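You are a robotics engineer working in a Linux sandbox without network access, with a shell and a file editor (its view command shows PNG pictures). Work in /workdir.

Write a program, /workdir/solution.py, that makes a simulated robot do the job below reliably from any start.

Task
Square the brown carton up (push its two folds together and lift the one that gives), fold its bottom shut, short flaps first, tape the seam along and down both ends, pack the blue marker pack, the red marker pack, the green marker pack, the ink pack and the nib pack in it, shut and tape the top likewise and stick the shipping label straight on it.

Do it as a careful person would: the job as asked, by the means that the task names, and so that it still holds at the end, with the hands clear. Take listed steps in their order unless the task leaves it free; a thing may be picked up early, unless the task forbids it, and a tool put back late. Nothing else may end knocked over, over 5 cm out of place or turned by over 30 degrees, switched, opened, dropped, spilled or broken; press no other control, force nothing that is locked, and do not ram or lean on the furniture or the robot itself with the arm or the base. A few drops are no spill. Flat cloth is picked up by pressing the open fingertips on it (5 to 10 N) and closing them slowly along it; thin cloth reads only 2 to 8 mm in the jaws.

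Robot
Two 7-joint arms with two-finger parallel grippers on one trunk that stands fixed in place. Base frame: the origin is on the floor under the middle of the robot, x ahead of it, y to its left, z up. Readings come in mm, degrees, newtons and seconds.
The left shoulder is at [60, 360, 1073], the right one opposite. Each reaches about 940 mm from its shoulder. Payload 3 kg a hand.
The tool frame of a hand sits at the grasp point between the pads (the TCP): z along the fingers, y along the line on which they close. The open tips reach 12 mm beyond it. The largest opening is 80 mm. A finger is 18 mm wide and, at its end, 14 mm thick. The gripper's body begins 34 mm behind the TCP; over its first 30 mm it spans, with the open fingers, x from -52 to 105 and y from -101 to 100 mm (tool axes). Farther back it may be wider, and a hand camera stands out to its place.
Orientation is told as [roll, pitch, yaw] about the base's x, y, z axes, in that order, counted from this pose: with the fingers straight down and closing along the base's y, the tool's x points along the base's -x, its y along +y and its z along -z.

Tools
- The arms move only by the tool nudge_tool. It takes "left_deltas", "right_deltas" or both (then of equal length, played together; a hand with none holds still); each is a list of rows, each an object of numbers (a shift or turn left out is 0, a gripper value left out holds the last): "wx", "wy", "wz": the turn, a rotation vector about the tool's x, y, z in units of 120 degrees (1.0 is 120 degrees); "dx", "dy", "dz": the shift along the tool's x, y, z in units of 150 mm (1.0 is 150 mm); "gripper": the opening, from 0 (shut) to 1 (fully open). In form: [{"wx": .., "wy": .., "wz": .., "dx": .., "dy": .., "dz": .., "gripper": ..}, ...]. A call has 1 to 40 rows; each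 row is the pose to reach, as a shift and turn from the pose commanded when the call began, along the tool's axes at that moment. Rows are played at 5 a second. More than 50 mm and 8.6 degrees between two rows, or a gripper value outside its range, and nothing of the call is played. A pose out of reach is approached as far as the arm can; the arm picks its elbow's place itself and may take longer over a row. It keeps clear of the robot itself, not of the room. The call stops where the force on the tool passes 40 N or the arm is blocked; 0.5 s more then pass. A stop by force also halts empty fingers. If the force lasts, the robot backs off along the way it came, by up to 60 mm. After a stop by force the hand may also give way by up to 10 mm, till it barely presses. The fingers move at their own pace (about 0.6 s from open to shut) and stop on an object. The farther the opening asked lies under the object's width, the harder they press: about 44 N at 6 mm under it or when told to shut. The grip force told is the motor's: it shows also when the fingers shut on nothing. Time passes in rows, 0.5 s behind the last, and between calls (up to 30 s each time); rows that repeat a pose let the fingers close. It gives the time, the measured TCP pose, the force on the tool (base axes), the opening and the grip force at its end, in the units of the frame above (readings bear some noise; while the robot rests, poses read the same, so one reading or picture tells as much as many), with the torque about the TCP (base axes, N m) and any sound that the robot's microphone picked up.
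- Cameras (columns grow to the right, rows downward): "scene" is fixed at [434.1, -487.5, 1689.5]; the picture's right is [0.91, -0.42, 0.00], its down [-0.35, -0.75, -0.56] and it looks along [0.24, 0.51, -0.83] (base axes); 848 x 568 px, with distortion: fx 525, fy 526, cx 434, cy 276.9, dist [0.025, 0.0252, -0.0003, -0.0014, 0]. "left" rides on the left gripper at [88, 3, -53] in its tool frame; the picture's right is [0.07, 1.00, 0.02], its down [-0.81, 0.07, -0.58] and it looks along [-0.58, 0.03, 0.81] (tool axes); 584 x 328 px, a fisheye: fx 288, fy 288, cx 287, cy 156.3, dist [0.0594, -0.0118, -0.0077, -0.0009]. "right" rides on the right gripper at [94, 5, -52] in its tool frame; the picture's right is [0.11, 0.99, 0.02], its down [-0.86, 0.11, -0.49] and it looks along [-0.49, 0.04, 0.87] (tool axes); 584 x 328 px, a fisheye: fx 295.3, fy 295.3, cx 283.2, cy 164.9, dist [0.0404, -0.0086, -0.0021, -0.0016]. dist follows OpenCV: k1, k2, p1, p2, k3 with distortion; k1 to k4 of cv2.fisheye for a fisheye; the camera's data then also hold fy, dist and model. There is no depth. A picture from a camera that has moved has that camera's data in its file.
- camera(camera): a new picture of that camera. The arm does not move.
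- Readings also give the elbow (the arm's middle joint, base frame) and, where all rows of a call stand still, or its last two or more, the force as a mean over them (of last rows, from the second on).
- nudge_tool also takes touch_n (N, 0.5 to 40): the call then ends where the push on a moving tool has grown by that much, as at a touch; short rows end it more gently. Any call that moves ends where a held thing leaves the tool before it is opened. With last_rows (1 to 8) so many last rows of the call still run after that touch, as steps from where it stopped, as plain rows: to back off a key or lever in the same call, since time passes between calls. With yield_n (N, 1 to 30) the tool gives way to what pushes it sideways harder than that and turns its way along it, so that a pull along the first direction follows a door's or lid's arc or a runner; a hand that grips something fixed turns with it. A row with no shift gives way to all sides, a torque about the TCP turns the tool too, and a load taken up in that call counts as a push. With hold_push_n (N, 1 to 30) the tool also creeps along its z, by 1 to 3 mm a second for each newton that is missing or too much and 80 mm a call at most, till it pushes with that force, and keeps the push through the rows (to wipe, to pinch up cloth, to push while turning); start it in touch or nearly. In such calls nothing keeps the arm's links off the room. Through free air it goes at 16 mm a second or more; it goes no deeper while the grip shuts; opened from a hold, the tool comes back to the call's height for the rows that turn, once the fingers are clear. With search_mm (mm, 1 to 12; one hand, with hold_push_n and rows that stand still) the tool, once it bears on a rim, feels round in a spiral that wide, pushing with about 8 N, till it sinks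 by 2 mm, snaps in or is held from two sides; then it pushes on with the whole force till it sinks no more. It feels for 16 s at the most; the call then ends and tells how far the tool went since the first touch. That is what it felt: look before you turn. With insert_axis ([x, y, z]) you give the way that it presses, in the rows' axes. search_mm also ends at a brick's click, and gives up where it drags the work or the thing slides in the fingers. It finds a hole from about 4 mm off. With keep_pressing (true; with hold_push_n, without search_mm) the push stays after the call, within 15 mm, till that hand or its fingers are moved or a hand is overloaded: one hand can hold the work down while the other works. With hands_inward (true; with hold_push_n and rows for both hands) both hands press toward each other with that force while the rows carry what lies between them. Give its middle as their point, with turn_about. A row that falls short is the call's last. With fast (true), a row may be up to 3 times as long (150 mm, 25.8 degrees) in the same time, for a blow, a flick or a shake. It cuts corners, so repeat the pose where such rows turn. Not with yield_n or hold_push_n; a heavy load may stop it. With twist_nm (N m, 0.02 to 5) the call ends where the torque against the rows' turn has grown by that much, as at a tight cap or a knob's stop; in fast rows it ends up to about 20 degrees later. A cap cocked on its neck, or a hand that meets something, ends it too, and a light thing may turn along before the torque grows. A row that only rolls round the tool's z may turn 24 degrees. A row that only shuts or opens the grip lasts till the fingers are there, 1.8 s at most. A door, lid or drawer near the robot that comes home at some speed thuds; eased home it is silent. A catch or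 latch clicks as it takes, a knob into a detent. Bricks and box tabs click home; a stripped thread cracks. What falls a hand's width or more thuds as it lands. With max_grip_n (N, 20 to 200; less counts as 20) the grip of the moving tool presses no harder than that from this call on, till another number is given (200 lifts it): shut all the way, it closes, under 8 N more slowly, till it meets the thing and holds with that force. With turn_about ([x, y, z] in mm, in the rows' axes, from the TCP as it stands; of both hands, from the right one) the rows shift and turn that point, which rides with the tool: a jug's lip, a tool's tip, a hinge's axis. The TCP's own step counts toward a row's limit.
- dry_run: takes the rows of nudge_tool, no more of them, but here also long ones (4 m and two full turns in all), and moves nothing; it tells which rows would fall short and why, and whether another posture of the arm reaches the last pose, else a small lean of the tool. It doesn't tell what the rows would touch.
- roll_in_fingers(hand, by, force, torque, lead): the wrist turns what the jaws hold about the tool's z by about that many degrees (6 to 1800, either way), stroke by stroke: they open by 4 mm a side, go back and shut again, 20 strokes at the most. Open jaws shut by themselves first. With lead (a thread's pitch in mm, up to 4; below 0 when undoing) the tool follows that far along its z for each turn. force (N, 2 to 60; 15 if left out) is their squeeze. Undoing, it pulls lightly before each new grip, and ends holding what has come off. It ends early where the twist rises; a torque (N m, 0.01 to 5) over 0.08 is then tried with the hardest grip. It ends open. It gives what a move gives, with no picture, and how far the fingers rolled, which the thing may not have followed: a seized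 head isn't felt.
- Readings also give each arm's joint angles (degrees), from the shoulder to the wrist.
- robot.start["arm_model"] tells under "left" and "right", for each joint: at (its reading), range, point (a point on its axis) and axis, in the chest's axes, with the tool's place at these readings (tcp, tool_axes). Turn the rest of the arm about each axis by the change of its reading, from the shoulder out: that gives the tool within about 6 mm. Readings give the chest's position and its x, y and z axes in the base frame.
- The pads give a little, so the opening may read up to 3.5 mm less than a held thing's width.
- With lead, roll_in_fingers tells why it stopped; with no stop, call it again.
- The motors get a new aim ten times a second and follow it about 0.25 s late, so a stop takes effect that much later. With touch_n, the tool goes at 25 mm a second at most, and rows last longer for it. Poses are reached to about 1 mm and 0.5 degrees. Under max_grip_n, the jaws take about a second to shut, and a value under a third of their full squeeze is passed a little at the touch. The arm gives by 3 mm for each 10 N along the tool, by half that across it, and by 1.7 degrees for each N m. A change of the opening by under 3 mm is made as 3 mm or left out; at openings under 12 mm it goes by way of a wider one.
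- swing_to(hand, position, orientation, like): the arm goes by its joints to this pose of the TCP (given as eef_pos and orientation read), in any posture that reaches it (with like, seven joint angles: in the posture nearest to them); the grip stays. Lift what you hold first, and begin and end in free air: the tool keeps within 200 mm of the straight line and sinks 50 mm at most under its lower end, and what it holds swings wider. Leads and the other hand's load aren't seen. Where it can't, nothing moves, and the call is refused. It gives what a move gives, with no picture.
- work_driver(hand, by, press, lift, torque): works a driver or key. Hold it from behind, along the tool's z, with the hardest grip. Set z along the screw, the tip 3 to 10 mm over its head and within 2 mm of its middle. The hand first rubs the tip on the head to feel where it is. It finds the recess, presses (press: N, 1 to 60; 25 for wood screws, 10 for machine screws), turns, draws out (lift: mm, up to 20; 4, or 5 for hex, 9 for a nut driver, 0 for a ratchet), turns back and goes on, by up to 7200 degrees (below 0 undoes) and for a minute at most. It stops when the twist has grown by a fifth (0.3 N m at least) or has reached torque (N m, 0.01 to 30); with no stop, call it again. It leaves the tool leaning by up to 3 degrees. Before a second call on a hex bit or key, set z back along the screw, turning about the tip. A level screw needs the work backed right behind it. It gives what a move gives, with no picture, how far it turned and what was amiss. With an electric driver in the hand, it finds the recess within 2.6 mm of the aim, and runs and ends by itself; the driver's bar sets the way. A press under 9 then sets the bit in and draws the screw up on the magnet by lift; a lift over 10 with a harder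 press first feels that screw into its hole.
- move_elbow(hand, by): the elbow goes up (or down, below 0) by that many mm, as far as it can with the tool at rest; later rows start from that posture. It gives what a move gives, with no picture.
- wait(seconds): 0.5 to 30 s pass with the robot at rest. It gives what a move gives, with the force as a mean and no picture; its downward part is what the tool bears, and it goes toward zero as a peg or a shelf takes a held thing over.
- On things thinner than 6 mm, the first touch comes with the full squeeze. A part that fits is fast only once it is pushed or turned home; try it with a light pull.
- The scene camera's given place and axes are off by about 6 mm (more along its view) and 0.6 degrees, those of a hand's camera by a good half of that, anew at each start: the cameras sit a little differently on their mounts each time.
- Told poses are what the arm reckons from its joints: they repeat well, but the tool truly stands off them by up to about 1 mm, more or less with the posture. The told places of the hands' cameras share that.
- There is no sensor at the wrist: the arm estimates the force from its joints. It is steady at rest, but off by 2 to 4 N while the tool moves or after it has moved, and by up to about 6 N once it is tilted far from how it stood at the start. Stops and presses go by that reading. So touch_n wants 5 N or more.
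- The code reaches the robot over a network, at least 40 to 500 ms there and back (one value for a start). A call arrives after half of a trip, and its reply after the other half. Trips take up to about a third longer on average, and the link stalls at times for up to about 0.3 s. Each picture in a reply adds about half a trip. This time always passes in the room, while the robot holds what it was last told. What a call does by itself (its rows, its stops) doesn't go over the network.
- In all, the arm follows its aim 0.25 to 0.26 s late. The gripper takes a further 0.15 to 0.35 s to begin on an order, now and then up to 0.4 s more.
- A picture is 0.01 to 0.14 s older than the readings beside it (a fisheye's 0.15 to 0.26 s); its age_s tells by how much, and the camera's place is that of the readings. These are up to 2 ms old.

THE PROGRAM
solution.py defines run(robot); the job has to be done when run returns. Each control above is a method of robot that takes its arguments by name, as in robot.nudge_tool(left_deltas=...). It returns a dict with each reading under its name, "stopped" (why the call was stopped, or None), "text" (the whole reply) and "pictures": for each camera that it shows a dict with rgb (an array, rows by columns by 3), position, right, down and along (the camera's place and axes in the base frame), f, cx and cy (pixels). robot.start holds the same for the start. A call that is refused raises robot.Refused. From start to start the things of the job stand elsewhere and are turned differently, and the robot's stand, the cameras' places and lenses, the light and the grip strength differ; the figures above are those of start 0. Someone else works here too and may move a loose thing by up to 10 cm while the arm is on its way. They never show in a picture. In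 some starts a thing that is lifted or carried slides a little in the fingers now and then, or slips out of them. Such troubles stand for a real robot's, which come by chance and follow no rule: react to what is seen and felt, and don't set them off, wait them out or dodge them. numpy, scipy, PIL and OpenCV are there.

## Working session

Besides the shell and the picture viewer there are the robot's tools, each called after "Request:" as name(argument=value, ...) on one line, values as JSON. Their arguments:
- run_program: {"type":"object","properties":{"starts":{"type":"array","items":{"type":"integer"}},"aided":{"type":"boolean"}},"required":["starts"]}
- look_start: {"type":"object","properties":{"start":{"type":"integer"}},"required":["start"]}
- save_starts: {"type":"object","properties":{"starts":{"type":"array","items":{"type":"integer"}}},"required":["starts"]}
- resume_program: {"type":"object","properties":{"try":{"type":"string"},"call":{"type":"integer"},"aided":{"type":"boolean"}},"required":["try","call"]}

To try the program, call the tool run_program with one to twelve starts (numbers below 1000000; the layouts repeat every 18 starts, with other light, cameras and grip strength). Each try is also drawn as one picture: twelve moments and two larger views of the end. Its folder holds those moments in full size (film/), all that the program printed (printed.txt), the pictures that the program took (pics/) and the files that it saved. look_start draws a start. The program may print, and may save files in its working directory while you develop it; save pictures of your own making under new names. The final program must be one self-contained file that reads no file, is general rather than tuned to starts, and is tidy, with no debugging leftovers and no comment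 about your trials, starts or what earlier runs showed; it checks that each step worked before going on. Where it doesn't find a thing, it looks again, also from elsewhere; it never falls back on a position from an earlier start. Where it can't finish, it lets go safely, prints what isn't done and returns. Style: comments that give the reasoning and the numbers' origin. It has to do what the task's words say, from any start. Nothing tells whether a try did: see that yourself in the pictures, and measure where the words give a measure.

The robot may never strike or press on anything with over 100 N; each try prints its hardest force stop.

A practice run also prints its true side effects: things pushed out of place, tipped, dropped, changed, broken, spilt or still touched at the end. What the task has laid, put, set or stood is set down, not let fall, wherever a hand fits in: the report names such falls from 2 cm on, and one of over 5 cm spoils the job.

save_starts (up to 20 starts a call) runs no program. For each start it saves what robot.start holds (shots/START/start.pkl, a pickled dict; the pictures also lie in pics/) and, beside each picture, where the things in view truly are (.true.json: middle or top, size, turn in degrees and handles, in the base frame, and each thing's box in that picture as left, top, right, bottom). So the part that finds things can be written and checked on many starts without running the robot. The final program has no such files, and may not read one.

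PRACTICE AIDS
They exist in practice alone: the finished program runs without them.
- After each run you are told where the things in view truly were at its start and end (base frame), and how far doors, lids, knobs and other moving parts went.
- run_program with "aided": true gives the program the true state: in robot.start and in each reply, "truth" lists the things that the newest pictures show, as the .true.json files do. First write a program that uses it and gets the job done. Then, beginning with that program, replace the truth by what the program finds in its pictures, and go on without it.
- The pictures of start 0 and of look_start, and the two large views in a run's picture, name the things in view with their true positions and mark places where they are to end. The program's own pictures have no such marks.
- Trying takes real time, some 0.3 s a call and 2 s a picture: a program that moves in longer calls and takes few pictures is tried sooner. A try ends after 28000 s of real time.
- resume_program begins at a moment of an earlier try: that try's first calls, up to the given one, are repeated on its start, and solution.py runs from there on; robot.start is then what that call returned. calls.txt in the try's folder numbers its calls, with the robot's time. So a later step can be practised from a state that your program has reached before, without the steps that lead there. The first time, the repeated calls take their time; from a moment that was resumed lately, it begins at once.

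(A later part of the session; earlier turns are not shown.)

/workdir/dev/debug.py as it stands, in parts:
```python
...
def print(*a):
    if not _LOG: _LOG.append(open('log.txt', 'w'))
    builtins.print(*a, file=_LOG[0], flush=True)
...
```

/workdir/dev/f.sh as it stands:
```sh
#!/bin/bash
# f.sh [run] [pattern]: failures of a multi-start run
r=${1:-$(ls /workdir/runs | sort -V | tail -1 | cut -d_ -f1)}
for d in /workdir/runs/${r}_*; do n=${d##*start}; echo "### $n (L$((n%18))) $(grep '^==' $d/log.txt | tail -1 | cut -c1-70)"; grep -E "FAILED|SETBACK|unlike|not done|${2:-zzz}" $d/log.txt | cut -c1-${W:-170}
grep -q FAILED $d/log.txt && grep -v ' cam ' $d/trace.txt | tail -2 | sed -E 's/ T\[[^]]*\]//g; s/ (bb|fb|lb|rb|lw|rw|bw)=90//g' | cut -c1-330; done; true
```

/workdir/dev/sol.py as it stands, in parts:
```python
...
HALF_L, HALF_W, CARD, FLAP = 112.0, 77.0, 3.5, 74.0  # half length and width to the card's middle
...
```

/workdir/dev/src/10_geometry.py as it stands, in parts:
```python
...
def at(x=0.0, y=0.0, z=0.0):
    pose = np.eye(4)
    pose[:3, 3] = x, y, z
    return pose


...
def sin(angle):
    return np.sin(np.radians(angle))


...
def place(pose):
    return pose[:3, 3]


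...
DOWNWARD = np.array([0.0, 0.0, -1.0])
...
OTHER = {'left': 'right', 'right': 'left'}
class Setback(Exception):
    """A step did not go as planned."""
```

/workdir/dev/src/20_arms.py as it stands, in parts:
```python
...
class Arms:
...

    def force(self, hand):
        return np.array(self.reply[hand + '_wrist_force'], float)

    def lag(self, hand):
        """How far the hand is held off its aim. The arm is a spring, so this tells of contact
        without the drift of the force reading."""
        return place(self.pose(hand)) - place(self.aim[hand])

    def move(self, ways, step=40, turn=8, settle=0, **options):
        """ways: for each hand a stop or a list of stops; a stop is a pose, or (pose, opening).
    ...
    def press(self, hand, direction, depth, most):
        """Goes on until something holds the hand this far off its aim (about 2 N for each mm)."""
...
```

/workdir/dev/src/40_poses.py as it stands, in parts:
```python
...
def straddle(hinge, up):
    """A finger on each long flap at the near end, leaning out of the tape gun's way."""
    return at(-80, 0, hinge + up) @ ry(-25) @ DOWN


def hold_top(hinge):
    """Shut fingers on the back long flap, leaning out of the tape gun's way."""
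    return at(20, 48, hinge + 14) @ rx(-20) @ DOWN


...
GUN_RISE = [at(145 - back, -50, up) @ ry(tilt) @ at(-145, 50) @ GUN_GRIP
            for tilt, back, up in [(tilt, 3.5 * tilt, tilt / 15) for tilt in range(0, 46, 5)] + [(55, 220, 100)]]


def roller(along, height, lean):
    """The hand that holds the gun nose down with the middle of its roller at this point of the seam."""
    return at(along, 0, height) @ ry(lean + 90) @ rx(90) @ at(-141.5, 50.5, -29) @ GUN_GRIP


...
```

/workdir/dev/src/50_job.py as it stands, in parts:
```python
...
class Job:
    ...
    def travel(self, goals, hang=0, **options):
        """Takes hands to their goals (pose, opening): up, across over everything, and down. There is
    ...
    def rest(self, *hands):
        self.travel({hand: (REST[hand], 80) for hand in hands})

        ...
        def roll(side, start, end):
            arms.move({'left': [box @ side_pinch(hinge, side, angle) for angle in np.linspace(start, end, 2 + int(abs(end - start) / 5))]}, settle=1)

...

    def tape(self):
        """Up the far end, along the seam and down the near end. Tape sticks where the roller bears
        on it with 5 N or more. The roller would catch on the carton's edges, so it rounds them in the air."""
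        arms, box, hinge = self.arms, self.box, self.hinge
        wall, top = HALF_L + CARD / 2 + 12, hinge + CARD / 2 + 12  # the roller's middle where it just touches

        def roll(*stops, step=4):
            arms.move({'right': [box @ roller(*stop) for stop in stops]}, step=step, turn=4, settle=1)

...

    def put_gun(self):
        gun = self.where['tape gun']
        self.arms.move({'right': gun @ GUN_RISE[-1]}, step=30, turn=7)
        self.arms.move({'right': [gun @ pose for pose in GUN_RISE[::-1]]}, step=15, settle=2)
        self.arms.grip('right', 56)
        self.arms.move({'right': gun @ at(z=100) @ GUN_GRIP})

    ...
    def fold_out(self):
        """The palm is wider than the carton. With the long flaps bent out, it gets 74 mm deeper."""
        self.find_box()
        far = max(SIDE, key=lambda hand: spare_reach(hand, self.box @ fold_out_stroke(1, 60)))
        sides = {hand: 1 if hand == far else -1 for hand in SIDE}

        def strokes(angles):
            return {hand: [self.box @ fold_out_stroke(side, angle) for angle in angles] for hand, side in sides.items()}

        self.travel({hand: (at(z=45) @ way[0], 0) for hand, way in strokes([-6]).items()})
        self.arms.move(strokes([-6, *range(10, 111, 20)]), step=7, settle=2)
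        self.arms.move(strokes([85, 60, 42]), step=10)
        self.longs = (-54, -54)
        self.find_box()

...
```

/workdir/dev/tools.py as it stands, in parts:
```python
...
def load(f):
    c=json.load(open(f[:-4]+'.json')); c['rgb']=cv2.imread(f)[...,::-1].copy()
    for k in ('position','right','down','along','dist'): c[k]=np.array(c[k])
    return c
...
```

Request:
run_program(starts=[93,98,103,105], aided=true)

```text
start 93: the program ran to its end; ended at 506 s after 225 calls; force stops 0; side effects: none; picture: runs/075_start93/film.png
truly, at the start (base frame, mm): brown carton middle [716.0, 184.0, 734.0], turned -79.0 degrees; marker pack middle [692.0, 416.0, 743.0], turned 86.0 degrees; brown carton inside top [672.0, 175.0, 811.0], turned -79.0 degrees; marker pack middle [795.0, 394.0, 743.0], turned 87.0 degrees; marker pack middle [594.0, 438.0, 743.0], turned -84.0 degrees; ink pack middle [865.0, 401.0, 751.0], turned 88.0 degrees; nib pack middle [723.0, 552.0, 751.0], turned 121.0 degrees; shipping label middle [790.0, -374.0, 807.0], turned -77.0 degrees; brown carton back bottom flap middle [659.0, 19.0, 743.0], turned to 0.0 degrees (shut 90.0, open 0.0); brown carton right bottom flap middle [669.0, -14.0, 736.0], turned to -0.0 degrees (shut 90.0, open 0.0); brown carton front bottom flap middle [629.0, 166.0, 734.0], turned to 0.0 degrees (shut 90.0, open 0.0); brown carton back wall middle [746.0, 37.0, 743.0], turned to 178.0 degrees (shut 90.0, open 0.0); brown carton left bottom flap middle [626.0, 201.0, 740.0], turned to 0.0 degrees (shut 90.0, open 0.0); red tape gun middle [787.0, -216.0, 761.0], turned 36.0 degrees
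truly, at the end (base frame, mm): brown carton middle [571.0, 50.0, 784.0], turned 90.0 degrees; marker pack middle [692.0, 416.0, 743.0], turned 86.0 degrees; marker pack middle [795.0, 394.0, 743.0], turned 87.0 degrees; marker pack middle [594.0, 438.0, 743.0], turned -84.0 degrees; ink pack middle [865.0, 401.0, 751.0], turned 88.0 degrees; nib pack middle [723.0, 552.0, 751.0], turned 121.0 degrees; shipping label middle [790.0, -374.0, 807.0], turned -77.0 degrees; brown carton back top flap middle [724.0, 50.0, 873.0], turned to 0.7 degrees (shut 90.0, open 0.0); brown carton front top flap middle [571.0, 50.0, 873.0], turned to 0.4 degrees (shut 90.0, open 0.0); brown carton right top flap middle [648.0, 161.0, 869.0], turned to 0.3 degrees (shut 90.0, open 0.0); brown carton left top flap middle [647.0, -62.0, 869.0], turned to -0.6 degrees (shut 90.0, open 0.0); brown carton back wall middle [724.0, 50.0, 784.0], turned to 90.1 degrees (shut 90.0, open 0.0); brown carton right wall middle [648.0, 162.0, 784.0], turned to 89.9 degrees (shut 90.0, open 0.0); brown carton left wall middle [647.0, -62.0, 784.0], turned to 89.9 degrees (shut 90.0, open 0.0); brown carton back bottom flap middle [686.0, 50.0, 734.0], turned to 90.2 degrees (shut 90.0, open 0.0); brown carton right bottom flap middle [648.0, 123.0, 738.0], turned to 89.9 degrees (shut 90.0, open 0.0)
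truly, parts that move: brown carton back bottom flap turns from 90 (shut) to 0 (open) degrees: 0 at the start, -2.2 to 90.3 on the way, 90.2 at the end; brown carton right bottom flap turns from 90 (shut) to 0 (open) degrees: -0 at the start, -0 to 105.5 on the way, 89.9 at the end; brown carton front bottom flap turns from 90 (shut) to 0 (open) degrees: 0 at the start, -0.3 to 90.3 on the way, 90.2 at the end; brown carton back wall turns from 90 (shut) to 0 (open) degrees: 178 at the start, 45 to 178 on the way, 90.1 at the end; brown carton left bottom flap turns from 90 (shut) to 0 (open) degrees: 0 at the start, 0 to 109.5 on the way, 89.9 at the end; brown carton left wall turns from 90 (shut) to 0 (open) degrees: 2 at the start, 2 to 135 on the way, 89.9 at the end; brown carton left top flap turns from 90 (shut) to 0 (open) degrees: 0 at the start, -5.7 to 1.1 on the way, -0.6 at the end; brown carton front top flap turns from 90 (shut) to 0 (open) degrees: 0 at the start, 0 to 1.2 on the way, 0.4 at the end

start 98: the program ran to its end; ended at 477 s after 209 calls; force stops 0; side effects: none; picture: runs/075_start98/film.png
truly, at the start (base frame, mm): marker pack middle [567.0, 442.0, 750.0], turned -90.0 degrees; brown carton inside top [685.0, 209.0, 817.0], turned -95.0 degrees; marker pack middle [650.0, 443.0, 750.0], turned -94.0 degrees; marker pack middle [728.0, 463.0, 750.0], turned -95.0 degrees; ink pack middle [863.0, 496.0, 758.0], turned -85.0 degrees; nib pack middle [883.0, 367.0, 758.0], turned -44.0 degrees; shipping label middle [859.0, -283.0, 814.0], turned -84.0 degrees; brown carton right bottom flap middle [628.0, 28.0, 743.0], turned to -0.0 degrees (shut 90.0, open 0.0); brown carton back bottom flap middle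 [627.0, 64.0, 750.0], turned to 0.0 degrees (shut 90.0, open 0.0); brown carton right wall middle [713.0, 21.0, 743.0], turned to 2.0 degrees (shut 90.0, open 0.0); brown carton back wall middle [716.0, 56.0, 750.0], turned to 178.0 degrees (shut 90.0, open 0.0); brown carton front bottom flap middle [640.0, 213.0, 740.0], turned to 0.0 degrees (shut 90.0, open 0.0); brown carton right top flap middle [797.0, 13.0, 743.0], turned to -0.0 degrees (shut 90.0, open 0.0); brown carton left bottom flap middle [647.0, 248.0, 747.0], turned to 0.0 degrees (shut 90.0, open 0.0); brown carton back top flap middle [804.0, 48.0, 750.0], turned to 0.0 degrees (shut 90.0, open 0.0); red tape gun middle [772.0, -168.0, 768.0], turned 19.0 degrees
truly, at the end (base frame, mm): brown carton middle [572.0, 40.0, 791.0], turned 90.0 degrees; marker pack middle [567.0, 442.0, 750.0], turned -90.0 degrees; brown carton inside top [649.0, 40.0, 746.0], turned 90.0 degrees; marker pack middle [650.0, 443.0, 750.0], turned -94.0 degrees; marker pack middle [728.0, 463.0, 750.0], turned -95.0 degrees; ink pack middle [863.0, 496.0, 758.0], turned -85.0 degrees; nib pack middle [883.0, 367.0, 758.0], turned -44.0 degrees; shipping label middle [859.0, -283.0, 814.0], turned -84.0 degrees; brown carton back top flap middle [725.0, 39.0, 880.0], turned to 1.3 degrees (shut 90.0, open 0.0); brown carton front top flap middle [572.0, 40.0, 880.0], turned to -0.1 degrees (shut 90.0, open 0.0); brown carton right top flap middle [650.0, 151.0, 876.0], turned to 0.9 degrees (shut 90.0, open 0.0); brown carton left top flap middle [649.0, -72.0, 876.0], turned to 0.2 degrees (shut 90.0, open 0.0); brown carton back wall middle [726.0, 39.0, 791.0], turned to 90.1 degrees (shut 90.0, open 0.0); brown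 carton right wall middle [650.0, 151.0, 791.0], turned to 89.9 degrees (shut 90.0, open 0.0); brown carton left wall middle [649.0, -72.0, 791.0], turned to 89.9 degrees (shut 90.0, open 0.0); brown carton back bottom flap middle [688.0, 39.0, 741.0], turned to 90.2 degrees (shut 90.0, open 0.0)
truly, parts that move: brown carton right bottom flap turns from 90 (shut) to 0 (open) degrees: -0 at the start, -0 to 106.3 on the way, 89.9 at the end; brown carton back bottom flap turns from 90 (shut) to 0 (open) degrees: 0 at the start, -2.2 to 90.3 on the way, 90.2 at the end; brown carton right wall turns from 90 (shut) to 0 (open) degrees: 2 at the start, 2 to 135 on the way, 89.9 at the end; brown carton back wall turns from 90 (shut) to 0 (open) degrees: 178 at the start, 45 to 178 on the way, 90.1 at the end; brown carton front bottom flap turns from 90 (shut) to 0 (open) degrees: 0 at the start, -0.6 to 90.1 on the way, 90.1 at the end; brown carton right top flap turns from 90 (shut) to 0 (open) degrees: -0 at the start, -0 to 0.9 on the way, 0.9 at the end; brown carton left bottom flap turns from 90 (shut) to 0 (open) degrees: 0 at the start, 0 to 107.7 on the way, 89.9 at the end; brown carton back top flap turns from 90 (shut) to 0 (open) degrees: 0 at the start, 0 to 1.6 on the way, 1.3 at the end

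start 103: the program ran to its end; ended at 517 s after 229 calls; force stops 0; side effects: none; picture: runs/075_start103/film.png
truly, at the start (base frame, mm): brown carton middle [665.0, 104.0, 733.0], turned -71.0 degrees; marker pack middle [777.0, 362.0, 742.0], turned 91.0 degrees; brown carton inside top [623.0, 90.0, 810.0], turned -71.0 degrees; marker pack middle [700.0, 340.0, 742.0], turned -83.0 degrees; marker pack middle [622.0, 376.0, 742.0], turned 94.0 degrees; ink pack middle [941.0, 374.0, 750.0], turned -127.0 degrees; nib pack middle [845.0, 386.0, 750.0], turned -80.0 degrees; shipping label middle [762.0, -413.0, 807.0], turned -93.0 degrees; brown carton back bottom flap middle [629.0, -66.0, 742.0], turned to 0.0 degrees (shut 90.0, open 0.0); brown carton front bottom flap middle [581.0, 76.0, 733.0], turned to 0.0 degrees (shut 90.0, open 0.0); brown carton left bottom flap middle [573.0, 110.0, 740.0], turned to 0.0 degrees (shut 90.0, open 0.0); brown carton back wall middle [713.0, -38.0, 742.0], turned to 178.0 degrees (shut 90.0, open 0.0); brown carton left wall middle [653.0, 138.0, 740.0], turned to 2.0 degrees (shut 90.0, open 0.0); red tape gun middle [732.0, -240.0, 761.0], turned 41.0 degrees; brown carton back top flap middle [797.0, -9.0, 742.0], turned to 0.0 degrees (shut 90.0, open 0.0); brown carton left top flap middle [734.0, 165.0, 740.0], turned to 0.0 degrees (shut 90.0, open 0.0)
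truly, at the end (base frame, mm): brown carton middle [562.0, 30.0, 784.0], turned 90.0 degrees; marker pack middle [777.0, 362.0, 742.0], turned 91.0 degrees; brown carton inside top [639.0, 30.0, 740.0], turned 90.0 degrees; marker pack middle [700.0, 342.0, 742.0], turned -82.0 degrees; marker pack middle [622.0, 376.0, 742.0], turned 94.0 degrees; ink pack middle [941.0, 374.0, 750.0], turned -127.0 degrees; nib pack middle [845.0, 386.0, 750.0], turned -80.0 degrees; shipping label middle [762.0, -413.0, 807.0], turned -93.0 degrees; brown carton back top flap middle [715.0, 30.0, 873.0], turned to 1.4 degrees (shut 90.0, open 0.0); brown carton front top flap middle [562.0, 30.0, 873.0], turned to 0.3 degrees (shut 90.0, open 0.0); brown carton left top flap middle [639.0, -82.0, 869.0], turned to -0.2 degrees (shut 90.0, open 0.0); brown carton right top flap middle [639.0, 142.0, 869.0], turned to 0.3 degrees (shut 90.0, open 0.0); brown carton back wall middle [716.0, 30.0, 784.0], turned to 90.1 degrees (shut 90.0, open 0.0); brown carton left wall middle [639.0, -82.0, 784.0], turned to 89.9 degrees (shut 90.0, open 0.0); brown carton right wall middle [639.0, 142.0, 784.0], turned to 89.9 degrees (shut 90.0, open 0.0); brown carton back bottom flap middle [677.0, 30.0, 733.0], turned to 90.0 degrees (shut 90.0, open 0.0)
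truly, parts that move: brown carton back bottom flap turns from 90 (shut) to 0 (open) degrees: 0 at the start, -2.3 to 90.1 on the way, 90 at the end; brown carton front bottom flap turns from 90 (shut) to 0 (open) degrees: 0 at the start, -1.5 to 89.9 on the way, 89.8 at the end; brown carton left bottom flap turns from 90 (shut) to 0 (open) degrees: 0 at the start, 0 to 106.5 on the way, 89.7 at the end; brown carton back wall turns from 90 (shut) to 0 (open) degrees: 178 at the start, 45 to 178 on the way, 90.1 at the end; brown carton left wall turns from 90 (shut) to 0 (open) degrees: 2 at the start, 2 to 135 on the way, 89.9 at the end; brown carton back top flap turns from 90 (shut) to 0 (open) degrees: 0 at the start, -0.1 to 1.9 on the way, 1.4 at the end; brown carton left top flap turns from 90 (shut) to 0 (open) degrees: 0 at the start, -5.8 to 0 on the way, -0.2 at the end; brown carton front top flap turns from 90 (shut) to 0 (open) degrees: 0 at the start, 0 to 1.1 on the way, 0.3 at the end

start 105: the program ran to its end; ended at 457 s after 210 calls; force stops 0; side effects: none; picture: runs/075_start105/film.png
truly, at the start (base frame, mm): brown carton middle [671.0, -29.0, 736.0], turned -89.0 degrees; marker pack middle [611.0, 265.0, 746.0], turned -92.0 degrees; brown carton inside top [627.0, -29.0, 813.0], turned -89.0 degrees; marker pack middle [695.0, 205.0, 746.0], turned -83.0 degrees; marker pack middle [767.0, 248.0, 746.0], turned -87.0 degrees; ink pack middle [890.0, 299.0, 756.0], turned -84.0 degrees; nib pack middle [872.0, 117.0, 756.0], turned -65.0 degrees; shipping label middle [733.0, -499.0, 810.0], turned -97.0 degrees; brown carton back bottom flap middle [584.0, -180.0, 745.0], turned to 0.0 degrees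 (shut 90.0, open 0.0); brown carton back wall middle [673.0, -179.0, 745.0], turned to 178.0 degrees (shut 90.0, open 0.0); brown carton back top flap middle [762.0, -177.0, 745.0], turned to 0.0 degrees (shut 90.0, open 0.0); brown carton front bottom flap middle [583.0, -30.0, 736.0], turned to 0.0 degrees (shut 90.0, open 0.0); brown carton left bottom flap middle [586.0, 5.0, 743.0], turned to 0.0 degrees (shut 90.0, open 0.0); brown carton left wall middle [671.0, 6.0, 743.0], turned to 2.0 degrees (shut 90.0, open 0.0); red tape gun middle [667.0, -356.0, 764.0], turned 0.0 degrees; brown carton front top flap middle [760.0, -28.0, 736.0], turned to 0.0 degrees (shut 90.0, open 0.0)
truly, at the end (base frame, mm): brown carton middle [555.0, -100.0, 787.0], turned 90.0 degrees; marker pack middle [611.0, 265.0, 746.0], turned -92.0 degrees; brown carton inside top [632.0, -100.0, 742.0], turned 90.0 degrees; marker pack middle [695.0, 205.0, 746.0], turned -83.0 degrees; marker pack middle [767.0, 248.0, 746.0], turned -87.0 degrees; ink pack middle [890.0, 299.0, 756.0], turned -84.0 degrees; nib pack middle [872.0, 117.0, 756.0], turned -65.0 degrees; shipping label middle [733.0, -499.0, 810.0], turned -97.0 degrees; brown carton back top flap middle [708.0, -100.0, 876.0], turned to 1.1 degrees (shut 90.0, open 0.0); brown carton left top flap middle [632.0, -212.0, 872.0], turned to 0.0 degrees (shut 90.0, open 0.0); brown carton right top flap middle [632.0, 11.0, 872.0], turned to 0.1 degrees (shut 90.0, open 0.0); brown carton front top flap middle [555.0, -100.0, 876.0], turned to 0.6 degrees (shut 90.0, open 0.0); brown carton back wall middle [708.0, -100.0, 787.0], turned to 90.1 degrees (shut 90.0, open 0.0); brown carton left wall middle [632.0,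 -212.0, 787.0], turned to 89.9 degrees (shut 90.0, open 0.0); brown carton right wall middle [632.0, 12.0, 787.0], turned to 89.9 degrees (shut 90.0, open 0.0); brown carton back bottom flap middle [670.0, -100.0, 736.0], turned to 90.2 degrees (shut 90.0, open 0.0)
truly, parts that move: brown carton back bottom flap turns from 90 (shut) to 0 (open) degrees: 0 at the start, -2.3 to 90.3 on the way, 90.2 at the end; brown carton back wall turns from 90 (shut) to 0 (open) degrees: 178 at the start, 45 to 178 on the way, 90.1 at the end; brown carton back top flap turns from 90 (shut) to 0 (open) degrees: 0 at the start, 0 to 2 on the way, 1.1 at the end; brown carton front bottom flap turns from 90 (shut) to 0 (open) degrees: 0 at the start, -0.5 to 90.1 on the way, 90.1 at the end; brown carton left bottom flap turns from 90 (shut) to 0 (open) degrees: 0 at the start, 0 to 108.1 on the way, 89.9 at the end; brown carton left wall turns from 90 (shut) to 0 (open) degrees: 2 at the start, 2 to 135 on the way, 89.9 at the end; brown carton front top flap turns from 90 (shut) to 0 (open) degrees: 0 at the start, 0 to 1.2 on the way, 0.6 at the end; brown carton left top flap turns from 90 (shut) to 0 (open) degrees: 0 at the start, -5.8 to 0.1 on the way, 0 at the end
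```

```bash
cd /workdir; dev/f.sh 075 'heard|bare'
```

```text
### 103 (L13) == 12 folding the long top flaps out call=220 t=500 real=434 c=[562,30
  heard r|rr|r|rrrr|rrrrrrr|r|r|s|
bare 0
FAILED 228 Setback('the arm stopped (out of reach)') 
227 travel:730<fold_out:1143 L[702,30,253] swing e[0.1,-0.4,-0.3] F[-2,1,2] t3.9 q[23,42,6,68,0,77,-153] c=[562,30,784],90,90
228 travel:733<fold_out:1143 R[575,30,255] e[-12.1,-50.1,29.3] F[-1,-1,0] g79.9 q[21,8,16,122,-28,38,46] c=[562,30,784],90,90 !!  right hand out of reach, approached as far as the arm can: row 9 (row 9: the arm would meet the other arm; short by 26.0 mm and 5.0 degrees)
### 105 (L15) == 12 folding the long top flaps out call=201 t=442 real=389 c=[555,-1
  heard r|rr|r|rrrr|rrrrrrr|r|rr|s|
bare 0
FAILED 209 Setback('the arm stopped (out of reach)') 
208 travel:730<fold_out:1143 R[694,-102,253] swing e[-0.1,-0.2,-0.1] F[1,-1,0] t3.4 q[17,33,5,82,0,72,-158] c=[555,-100,787],90,90
209 travel:733<fold_out:1143 L[567,-101,255] e[-19.3,73.2,64.3] F[0,0,-2] g80.0 q[29,8,12,115,-19,45,34] c=[555,-100,787],90,90 !!  left hand out of reach, approached as far as the arm can: row 8 (row 8: the arm would meet the other arm; short by 33.0 mm and 7.0 degrees)
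### 93 (L3) == 12 folding the long top flaps out call=216 t=491 real=417 c=[571,50
  heard r|sr|rrrr|rrrrrrr|s|
bare 5
FAILED 224 Setback('the arm stopped (out of reach)') 
223 travel:730<fold_out:1143 L[711,50,253] swing e[0.6,-1.0,0.3] F[1,2,0] t4.0 q[20,42,6,68,-1,78,-155] c=[571,50,784],90,90
224 travel:733<fold_out:1143 R[583,51,255] e[-22.1,-55.1,44.4] F[-1,0,3] g80.0 q[22,8,16,119,-25,41,42] c=[571,50,784],90,90 !!  right hand out of reach, approached as far as the arm can: row 8 (row 8: the arm would meet the other arm; short by 8.0 mm and 2.0 degrees)
### 98 (L8) == 12 folding the long top flaps out call=200 t=461 real=406 c=[572,40
  heard r|rr|r|rrrr|rrrrrrr|s|
bare 3
FAILED 208 Setback('the arm stopped (out of reach)') 
207 travel:730<fold_out:1143 L[713,40,253] swing e[-0.0,-0.1,0.2] F[1,-1,-1] t4.1 q[22,43,6,65,0,79,-154] c=[572,40,791],90,90
208 travel:733<fold_out:1143 R[586,41,255] e[-21.1,-47.6,27.9] F[0,1,0] g80.0 q[22,9,16,120,-27,39,46] c=[572,40,791],90,90 !!  right hand out of reach, approached as far as the arm can: row 9 (row 9: the arm would meet the other arm; short by 26.0 mm and 6.0 degrees)
```

```bash
cd /workdir && for s in 93 98; do grep -E 'tape gun:' runs/075_start$s/log.txt; grep -E ' (roll|tape|take_gun):' runs/075_start$s/trace.txt | grep -vE ' cam |swing| L\[' | sed -E 's/ q\[[^]]*\]//g; s/roll:[0-9]*<//; s/ (lw|rw|bw|lb|rb|bt|ft|bb|fb)=[-0-9]*//g' | cut -c1-170 ; done
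```

```text
  tape gun: [785,-217,36] err [-1.8,-1.4,1.8,-0.1]
  tape gun: [787,-216,36] err [0.0,0.0,0.6,-0.0]
  tape gun: [765,-156,36] err [-0.5,-0.7,0.6,-0.2]
145 take_gun:1046 R[648,-262,272] e[0.2,-0.6,-0.1] F[2,-3,-2] g22.0 T[0.2,0.2,-0.3] c=[659,-11,859],-16,9 G[1,1,-1][1,0,-2]
146 tape:1058 R[878,4,306] e[0.1,-0.5,-0.5] F[0,1,-9] g22.0 T[0.4,-0.0,0.4] c=[659,-11,859],-16,9 G[0,0,-3][0,0,-3]
151 tape:1066 lF[2,0,9] R[858,10,313] e[-0.2,-0.3,-0.2] F[0,0,-9] g22.0 T[0.5,-0.1,0.5] c=[659,-11,859],-16,9 G[0,0,-3][0,-1,-3]
152 tape:1067 lF[2,1,9] R[840,15,313] e[1.2,-2.0,0.5] F[5,0,-8] g22.2 T[0.3,-0.7,0.5] c=[659,-11,859],-16,9 G[0,0,-3][1,-1,-3] !!  heard: rip
153 tape:1068 lF[2,2,10] R[840,15,350] e[0.5,-1.3,0.3] F[5,0,-7] g22.2 T[0.1,-0.8,0.4] c=[659,-11,859],-16,9 G[0,1,-3][1,-1,-3]
154 tape:1069 lF[1,2,10] R[810,24,383] e[-0.3,-0.2,-0.2] F[5,0,-7] g22.0 T[0.2,0.1,0.7] c=[659,-11,859],-16,9 G[1,0,-3][1,0,-4]
155 tape:1070 lF[1,2,10] R[810,24,379] e[-0.2,0.2,0.2] F[4,-1,-6] g22.0 T[0.1,0.1,0.7] c=[659,-11,859],-16,9 G[0,0,-3][1,0,-3]
156 tape:1070 lF[1,2,10] R[810,24,376] e[-0.4,0.2,0.4] F[4,-1,-7] g22.0 T[0.1,0.1,0.7] c=[659,-11,859],-16,9 G[0,0,-3][1,0,-3]
157 tape:1070 lF[2,1,9] R[810,24,373] e[-0.4,-0.5,2.0] F[4,0,-1] g22.0 T[0.2,0.2,0.7] c=[659,-11,859],-16,9 G[0,0,-2][1,0,-3] !!  heard: snap, rip
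158 tape:1070 lF[2,1,9] R[810,24,371] e[-0.4,-0.5,3.7] F[4,-1,3] g22.0 T[0.4,0.3,0.7] c=[659,-11,859],-16,9 G[0,0,-2][1,0,-3]
159 tape:1072 lF[2,1,9] R[718,50,373] e[0.2,-0.2,4.1] F[4,0,4] g22.0 T[0.6,0.0,0.6] c=[659,-11,859],-16,9 G[0,0,-2][1,0,-3] !!  heard: rip, rip, rip, rip
161 tape:1074 R[569,93,373] e[0.3,-0.4,3.9] F[1,0,4] g22.0 T[0.3,-0.2,0.2] c=[659,-11,859],-16,9 G[1,1,-3][1,0,-4] !!  heard: rip, rip, rip, rip, rip, rip, rip
162 tape:1075 R[420,136,292] e[-0.2,0.3,-0.2] F[2,2,-7] g25.3 T[0.4,0.1,0.4] c=[659,-11,859],-16,9 G[6,-7,-9][6,8,5] !!  the left forearm leant on something, up to 12 N
166 tape:1078 lF[-2,4,13] R[430,133,292] e[-0.8,0.1,0.0] F[2,0,-9] g25.3 T[0.5,0.1,0.6] c=[660,-12,859],-16,9 G[6,-7,-8][6,8,5]
167 tape:1079 lF[-1,3,13] R[430,133,252] e[-0.4,-0.2,-0.2] F[1,0,-9] g25.3 T[0.5,0.1,0.5] c=[660,-12,859],-16,9 G[7,-7,-9][6,9,5]
168 tape:1082 lF[-2,4,13] R[448,128,276] e[-0.4,-0.2,0.2] F[2,-1,-6] g25.3 T[0.5,0.2,0.5] c=[660,-12,859],-16,9 G[6,-7,-9][6,8,6]
169 tape:1082 lF[-2,4,13] R[460,125,287] e[-0.2,-0.1,-0.0] F[1,-1,-8] g25.3 T[0.4,0.1,0.5] c=[660,-12,859],-16,9 G[6,-6,-9][6,8,6]
170 tape:1082 lF[-2,4,13] R[468,123,292] e[-0.7,0.1,0.0] F[1,-1,-8] g25.1 T[0.4,0.1,0.3] c=[660,-12,859],-16,9 G[6,-7,-8][6,8,6]
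171 tape:1082 lF[-2,4,13] R[476,120,298] e[-0.4,-0.2,0.2] F[0,-1,-8] g25.1 T[0.4,-0.0,0.2] c=[660,-12,859],-16,9 G[7,-7,-8][6,7,6]
172 tape:1082 lF[-1,3,12] R[484,118,302] e[-0.8,0.3,-0.1] F[0,0,-8] g24.7 T[0.5,0.0,0.3] c=[660,-12,859],-16,9 G[6,-6,-9][6,7,5]
173 tape:1082 lF[-2,4,13] R[492,115,307] e[-0.4,-0.2,-0.0] F[0,0,-8] g24.3 T[0.5,0.1,0.4] c=[660,-12,859],-16,9 G[6,-5,-9][6,6,5]
174 tape:1085 lF[-2,4,13] R[447,128,307] e[-0.5,0.1,0.4] F[2,0,-9] g24.1 T[0.4,-0.1,0.5] c=[660,-12,859],-16,9 G[6,-5,-8][6,5,6]
178 tape:1087 R[650,-169,334] e[0.0,-0.8,0.6] F[1,0,-8] g22.0 T[0.4,-0.1,0.3] c=[659,-12,859],-16,9 G[6,0,-8][8,0,5] !!  heard: snap
  tape gun: [772,-169,20] err [-0.3,-0.9,0.3,0.5]
  tape gun: [771,-169,19] err [-1.2,-0.8,0.6,0.3]
134 take_gun:1046 R[628,-237,272] e[-0.1,-0.3,0.1] F[-1,0,-3] g22.0 T[-0.0,-0.1,0.1] c=[659,-13,865],-15,9 G[2,0,-1][2,0,-2]
135 tape:1058 R[878,3,306] e[-0.1,-0.4,-0.4] F[-1,-2,-3] g22.0 T[-0.1,-0.2,-0.1] c=[659,-13,865],-15,9 G[2,0,0][2,0,-2]
140 tape:1066 lF[3,-3,8] R[858,9,313] e[-0.4,-0.6,0.3] F[0,-2,-4] g22.0 T[0.1,-0.0,0.1] c=[659,-13,865],-15,9 G[1,1,0][2,0,-3]
141 tape:1067 lF[0,-2,9] R[839,14,313] e[1.2,-1.6,0.6] F[5,-2,-5] g22.0 T[0.0,-0.8,0.2] c=[659,-13,865],-16,9 G[2,1,-1][2,0,-2] !!  heard: rip
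142 tape:1068 lF[0,-2,9] R[839,14,350] e[1.0,-1.4,0.2] F[3,-3,-5] g22.0 T[-0.1,-0.9,0.2] c=[659,-13,865],-16,9 G[2,1,0][3,-1,-3] !!  heard: rip, rip
143 tape:1069 lF[2,-2,8] R[810,23,383] e[-0.3,-0.1,-0.0] F[-2,-2,-4] g22.0 T[0.1,-0.1,0.1] c=[659,-13,865],-16,9 G[2,1,0][3,0,-2]
144 tape:1070 lF[1,-2,8] R[810,23,380] e[-0.3,0.1,-0.1] F[-1,0,-4] g22.0 T[0.1,-0.2,0.2] c=[659,-13,865],-16,9 G[2,1,0][3,0,-2]
145 tape:1070 lF[2,-2,7] R[810,23,376] e[-0.3,0.0,0.7] F[-2,-1,-2] g22.0 T[0.1,-0.1,0.2] c=[659,-13,865],-16,9 G[2,1,0][3,0,-2] !!  heard: rip
146 tape:1070 lF[2,-2,7] R[810,23,373] e[-0.3,-0.5,3.6] F[-1,-1,4] g22.0 T[0.1,-0.0,0.2] c=[659,-13,865],-16,9 G[2,1,0][3,0,-2]
147 tape:1072 lF[2,-2,7] R[717,48,375] e[0.8,-1.0,3.6] F[1,-1,5] g22.0 T[0.3,-0.2,0.1] c=[659,-13,865],-16,9 G[2,0,0][3,1,-2] !!  heard: rip, rip, rip, rip
149 tape:1074 R[568,90,375] e[0.5,-1.0,3.1] F[0,-3,4] g22.0 T[0.1,-0.3,0.2] c=[659,-13,865],-16,9 G[2,0,-1][2,0,-2] !!  heard: rip, rip, rip, rip, rip, rip, rip
150 tape:1075 R[418,132,293] e[-0.2,0.2,-0.1] F[-1,-2,-4] g22.3 T[0.1,0.1,0.4] c=[659,-13,865],-16,9 G[4,-1,-6][4,2,5] !!  the left forearm leant on something, up to 8 N
154 tape:1078 lF[3,-1,12] R[429,129,293] e[-3.0,1.2,-1.1] F[-6,0,-3] g22.3 T[0.0,0.8,0.3] c=[661,-14,865],-15,9 G[4,-1,-6][4,2,6]
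155 tape:1079 lF[4,-1,12] R[429,129,253] e[-3.5,0.9,-0.9] F[-5,-1,-2] g22.3 T[0.0,0.9,0.5] c=[662,-14,865],-15,9 G[3,-1,-6][4,2,6]
156 tape:1082 lF[4,-1,12] R[447,124,278] e[-2.0,0.4,-0.7] F[-4,0,-4] g22.6 T[0.1,0.7,0.2] c=[662,-14,865],-15,9 G[4,-1,-7][4,2,5]
157 tape:1082 lF[4,-1,11] R[459,120,289] e[-1.4,0.5,-0.6] F[-4,-1,-4] g22.6 T[-0.0,0.8,0.2] c=[662,-14,865],-15,9 G[4,-1,-7][5,2,5] !!  heard: snap
158 tape:1085 lF[3,-1,12] R[413,133,289] e[-0.7,0.1,0.2] F[-1,-2,-4] g22.6 T[0.2,0.1,0.2] c=[662,-14,865],-15,9 G[4,-2,-6][5,2,6]
162 tape:1087 R[652,-172,335] e[-0.3,-0.6,-0.2] F[-2,-1,-4] g22.0 T[0.0,0.0,-0.1] c=[661,-14,865],-15,9 G[4,0,-7][5,1,5]
```

```bash
cd /workdir && python3 - <<'E'
p='dev/src/50_job.py'; s=open(p).read()
a=s.index("    def tape(self):"); b=s.index("    def put_gun(self):")
s=s[:a]+'''    def roll(self, *stops, step=4):
        """Each stop: the roller's place along the seam, its height, and the gun's lean."""
        self.arms.move({'right': [self.box @ roller(*stop) for stop in stops]}, step=step, turn=4, settle=2)

    def meet_end(self, end, height, lean):
        """Brings the roller against an end wall with 6 N and tells where that is. The force shows best
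        in the torque on the hand; much more would prise the jaws open."""
        along = end * (ROLLER_AT_END + 5)
        self.roll((along, height, lean), step=12)
        lever, free = (place(roller(0, 0, lean))[2]) / 1000, self.arms.torque('right')
        missing = 6
        while missing > 0.7:
            if abs(along) < ROLLER_AT_END - 26:
                raise Setback('the carton gave way to the tape gun')
            along -= end * 1.6 * min(missing, 6)
            self.roll((along, height, lean))
            missing = 6 + end * (self.arms.torque('right') - free) @ self.box[:3, 1] / lever
        return along

    def tape(self):
        """Up the far end, along the seam and down the near end. Tape sticks where the roller bears on
        it with more than 4 N. The roller would catch on the carton's edges, so it rounds them in the air."""
        arms, box, hinge = self.arms, self.box, self.hinge
        wall, top = ROLLER_AT_END, hinge + CARD / 2 + 12
        beside = box @ at(0, -230) @ roller(0, 150, 0)
        arms.move({'right': [beside, box @ at(0, -170) @ roller(wall + 14, 130, 12), box @ roller(wall + 14, 130, 12)]}, step=30, turn=7)
        # The left hand shuts the long flaps and holds the carton until the tape does.
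        tips = box @ at(0, FLAP * (sin(self.longs[0]) - sin(self.longs[1])) / 2)
        self.travel({'left': (tips @ straddle(hinge, 95), 80)})
        arms.move({'left': tips @ straddle(hinge, 62)}, step=12)
        arms.move({'left': [(box @ straddle(hinge, up), gap) for up, gap in ((58, 50), (43, 34), (28, 30), (13, 30))]}, step=5, settle=2)
        if arms.lag('left')[2] > 12:
            raise Setback('the long flaps did not shut')
        arms.press('left', DOWNWARD, 6, 12)
        far = self.meet_end(1, hinge - 46, 12)
        self.roll((far, hinge - 8, 12))
        self.roll((wall, hinge - 4, 12), (wall, top, 8), (wall - 10, top + 8, 4), (100, top + 8, 0))
        arms.press('right', DOWNWARD, 3.7, 20)
        top = place(arms.aim['right'] - box @ roller(100, 0, 0))[2]
        self.roll((20, top, -5))
        arms.move({'left': [(box @ straddle(hinge, 80), 80), (box @ at(-60, 140) @ straddle(hinge, 100), 0),
                            box @ at(-80, 240, 100) @ hold_top(hinge)]}, step=20)
        self.roll((-102, top, -15))
        self.roll((-106, top + 9, -15), (-wall, top + 9, -40), (-wall - 5, top + 1, -60), step=12)
        arms.move({'left': [box @ at(0, 100, 80) @ hold_top(hinge), box @ at(z=5) @ hold_top(hinge)]})
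        arms.press('left', DOWNWARD, 8, 25)
        near = self.meet_end(-1, top - 16, -60)
        self.roll((near, top - 56, -60))
        for lean in (-52, -47, -44, -41, -38, -35):  # this brings the blade to the wall
            self.roll((near, top - 50, lean))
            if 'snap' in arms.reply['text']:
                break
        self.roll((-40 - wall, top - 50, lean), step=8)
        self.rest('left')
        arms.move({'right': [box @ at(0, -200) @ roller(-20 - wall, 150, -30), beside]}, step=30, turn=7)

'''+s[b:]
s=s.replace("""        self.travel({hand: (at(z=45) @ way[0], 0) for hand, way in strokes([-6]).items()})
""","""        above = {hand: at(z=45) @ way[0] for hand, way in strokes([-6]).items()}
        self.travel({OTHER[far]: (at(-130) @ above[OTHER[far]], 0)})  # there is no room to turn side by side
        self.travel({far: (above[far], 0)})
        self.arms.move(above)
""")
open(p,'w').write(s)
p='dev/src/40_poses.py'; s=open(p).read()
s=s.replace('''def roller(along''','''ROLLER_AT_END = HALF_L + CARD / 2 + 12  # the middle of the roller when it touches an end wall


def roller(along''').replace("[(55, 220, 100)]]\n\n\n","[(55, 220, 100)]]\n\n")
open(p,'w').write(s)
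p='dev/src/20_arms.py'; s=open(p).read()
s=s.replace('''    def force(self, hand):
        return np.array(self.reply[hand + '_wrist_force'], float)''','''    def torque(self, hand):
        return np.array(self.reply[hand + '_torque'], float)''')
open(p,'w').write(s)
E
grep -h 'fold_out' runs/069*/trace.txt | grep -v ' cam ' | sed -E 's/ T\[[^]]*\]//g; s/ c=.*//' | cut -c1-250; grep REFUSED runs/075_start98/log.txt runs/069*/log.txt | cut -c1-150; grep -h '^14[01] ' runs/075_start98/calls.txt; python3 - <<'E'
import pickle
print(pickle.load(open('/workdir/runs/075_start98/state8.pkl','rb'))[1]['arms']['reply']['right_torque'])
E
```

```text
168 travel:718<fold_out:1088 L[577,-51,255] swing e[-0.2,-0.3,0.6] F[-1,-1,0] t4.5 q[37,16,4,114,-31,34,63]
169 travel:721<fold_out:1088 R[704,-52,253] e[0.1,-0.5,0.6] F[0,0,1] g79.8 q[-8,52,54,69,-35,84,-138]
170 travel:722<fold_out:1088 L[577,-51,211] e[-0.3,0.1,0.4] F[-1,-1,1] g0.0 q[38,20,2,115,-34,30,67] R[704,-52,212] e[-0.6,0.2,0.2] F[-1,-2,1] g0.0 q[-8,53,52,72,-36,79,-138]
171 fold_out:1089 L[508,-51,103] e[1.4,-0.1,2.0] F[2,2,7] g0.0 q[34,27,9,119,-23,28,61] R[772,-52,103] e[-0.3,0.8,4.6] F[-1,0,9] g0.0 q[-4,62,43,72,-51,55,-133]
172 fold_out:1090 L[532,-51,160] e[0.4,0.4,0.5] F[-1,-1,-1] g0.0 q[38,22,4,120,-31,28,68] R[748,-52,161] e[0.2,0.2,0.1] F[-1,1,0] g0.0 q[-5,59,48,68,-42,71,-138]
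runs/075_start98/log.txt:  REFUSED 208 swing_to ['travel:730', 'fold_out:1143'] it found no way there; nothing moved
runs/069_start42/log.txt:  REFUSED 169 swing_to ['travel:718', 'fold_out:1088'] it found no way there; nothing moved
140 300.9 s nudge_tool
141 302.8 s nudge_tool
[0.0, 0.0, -0.06]
```

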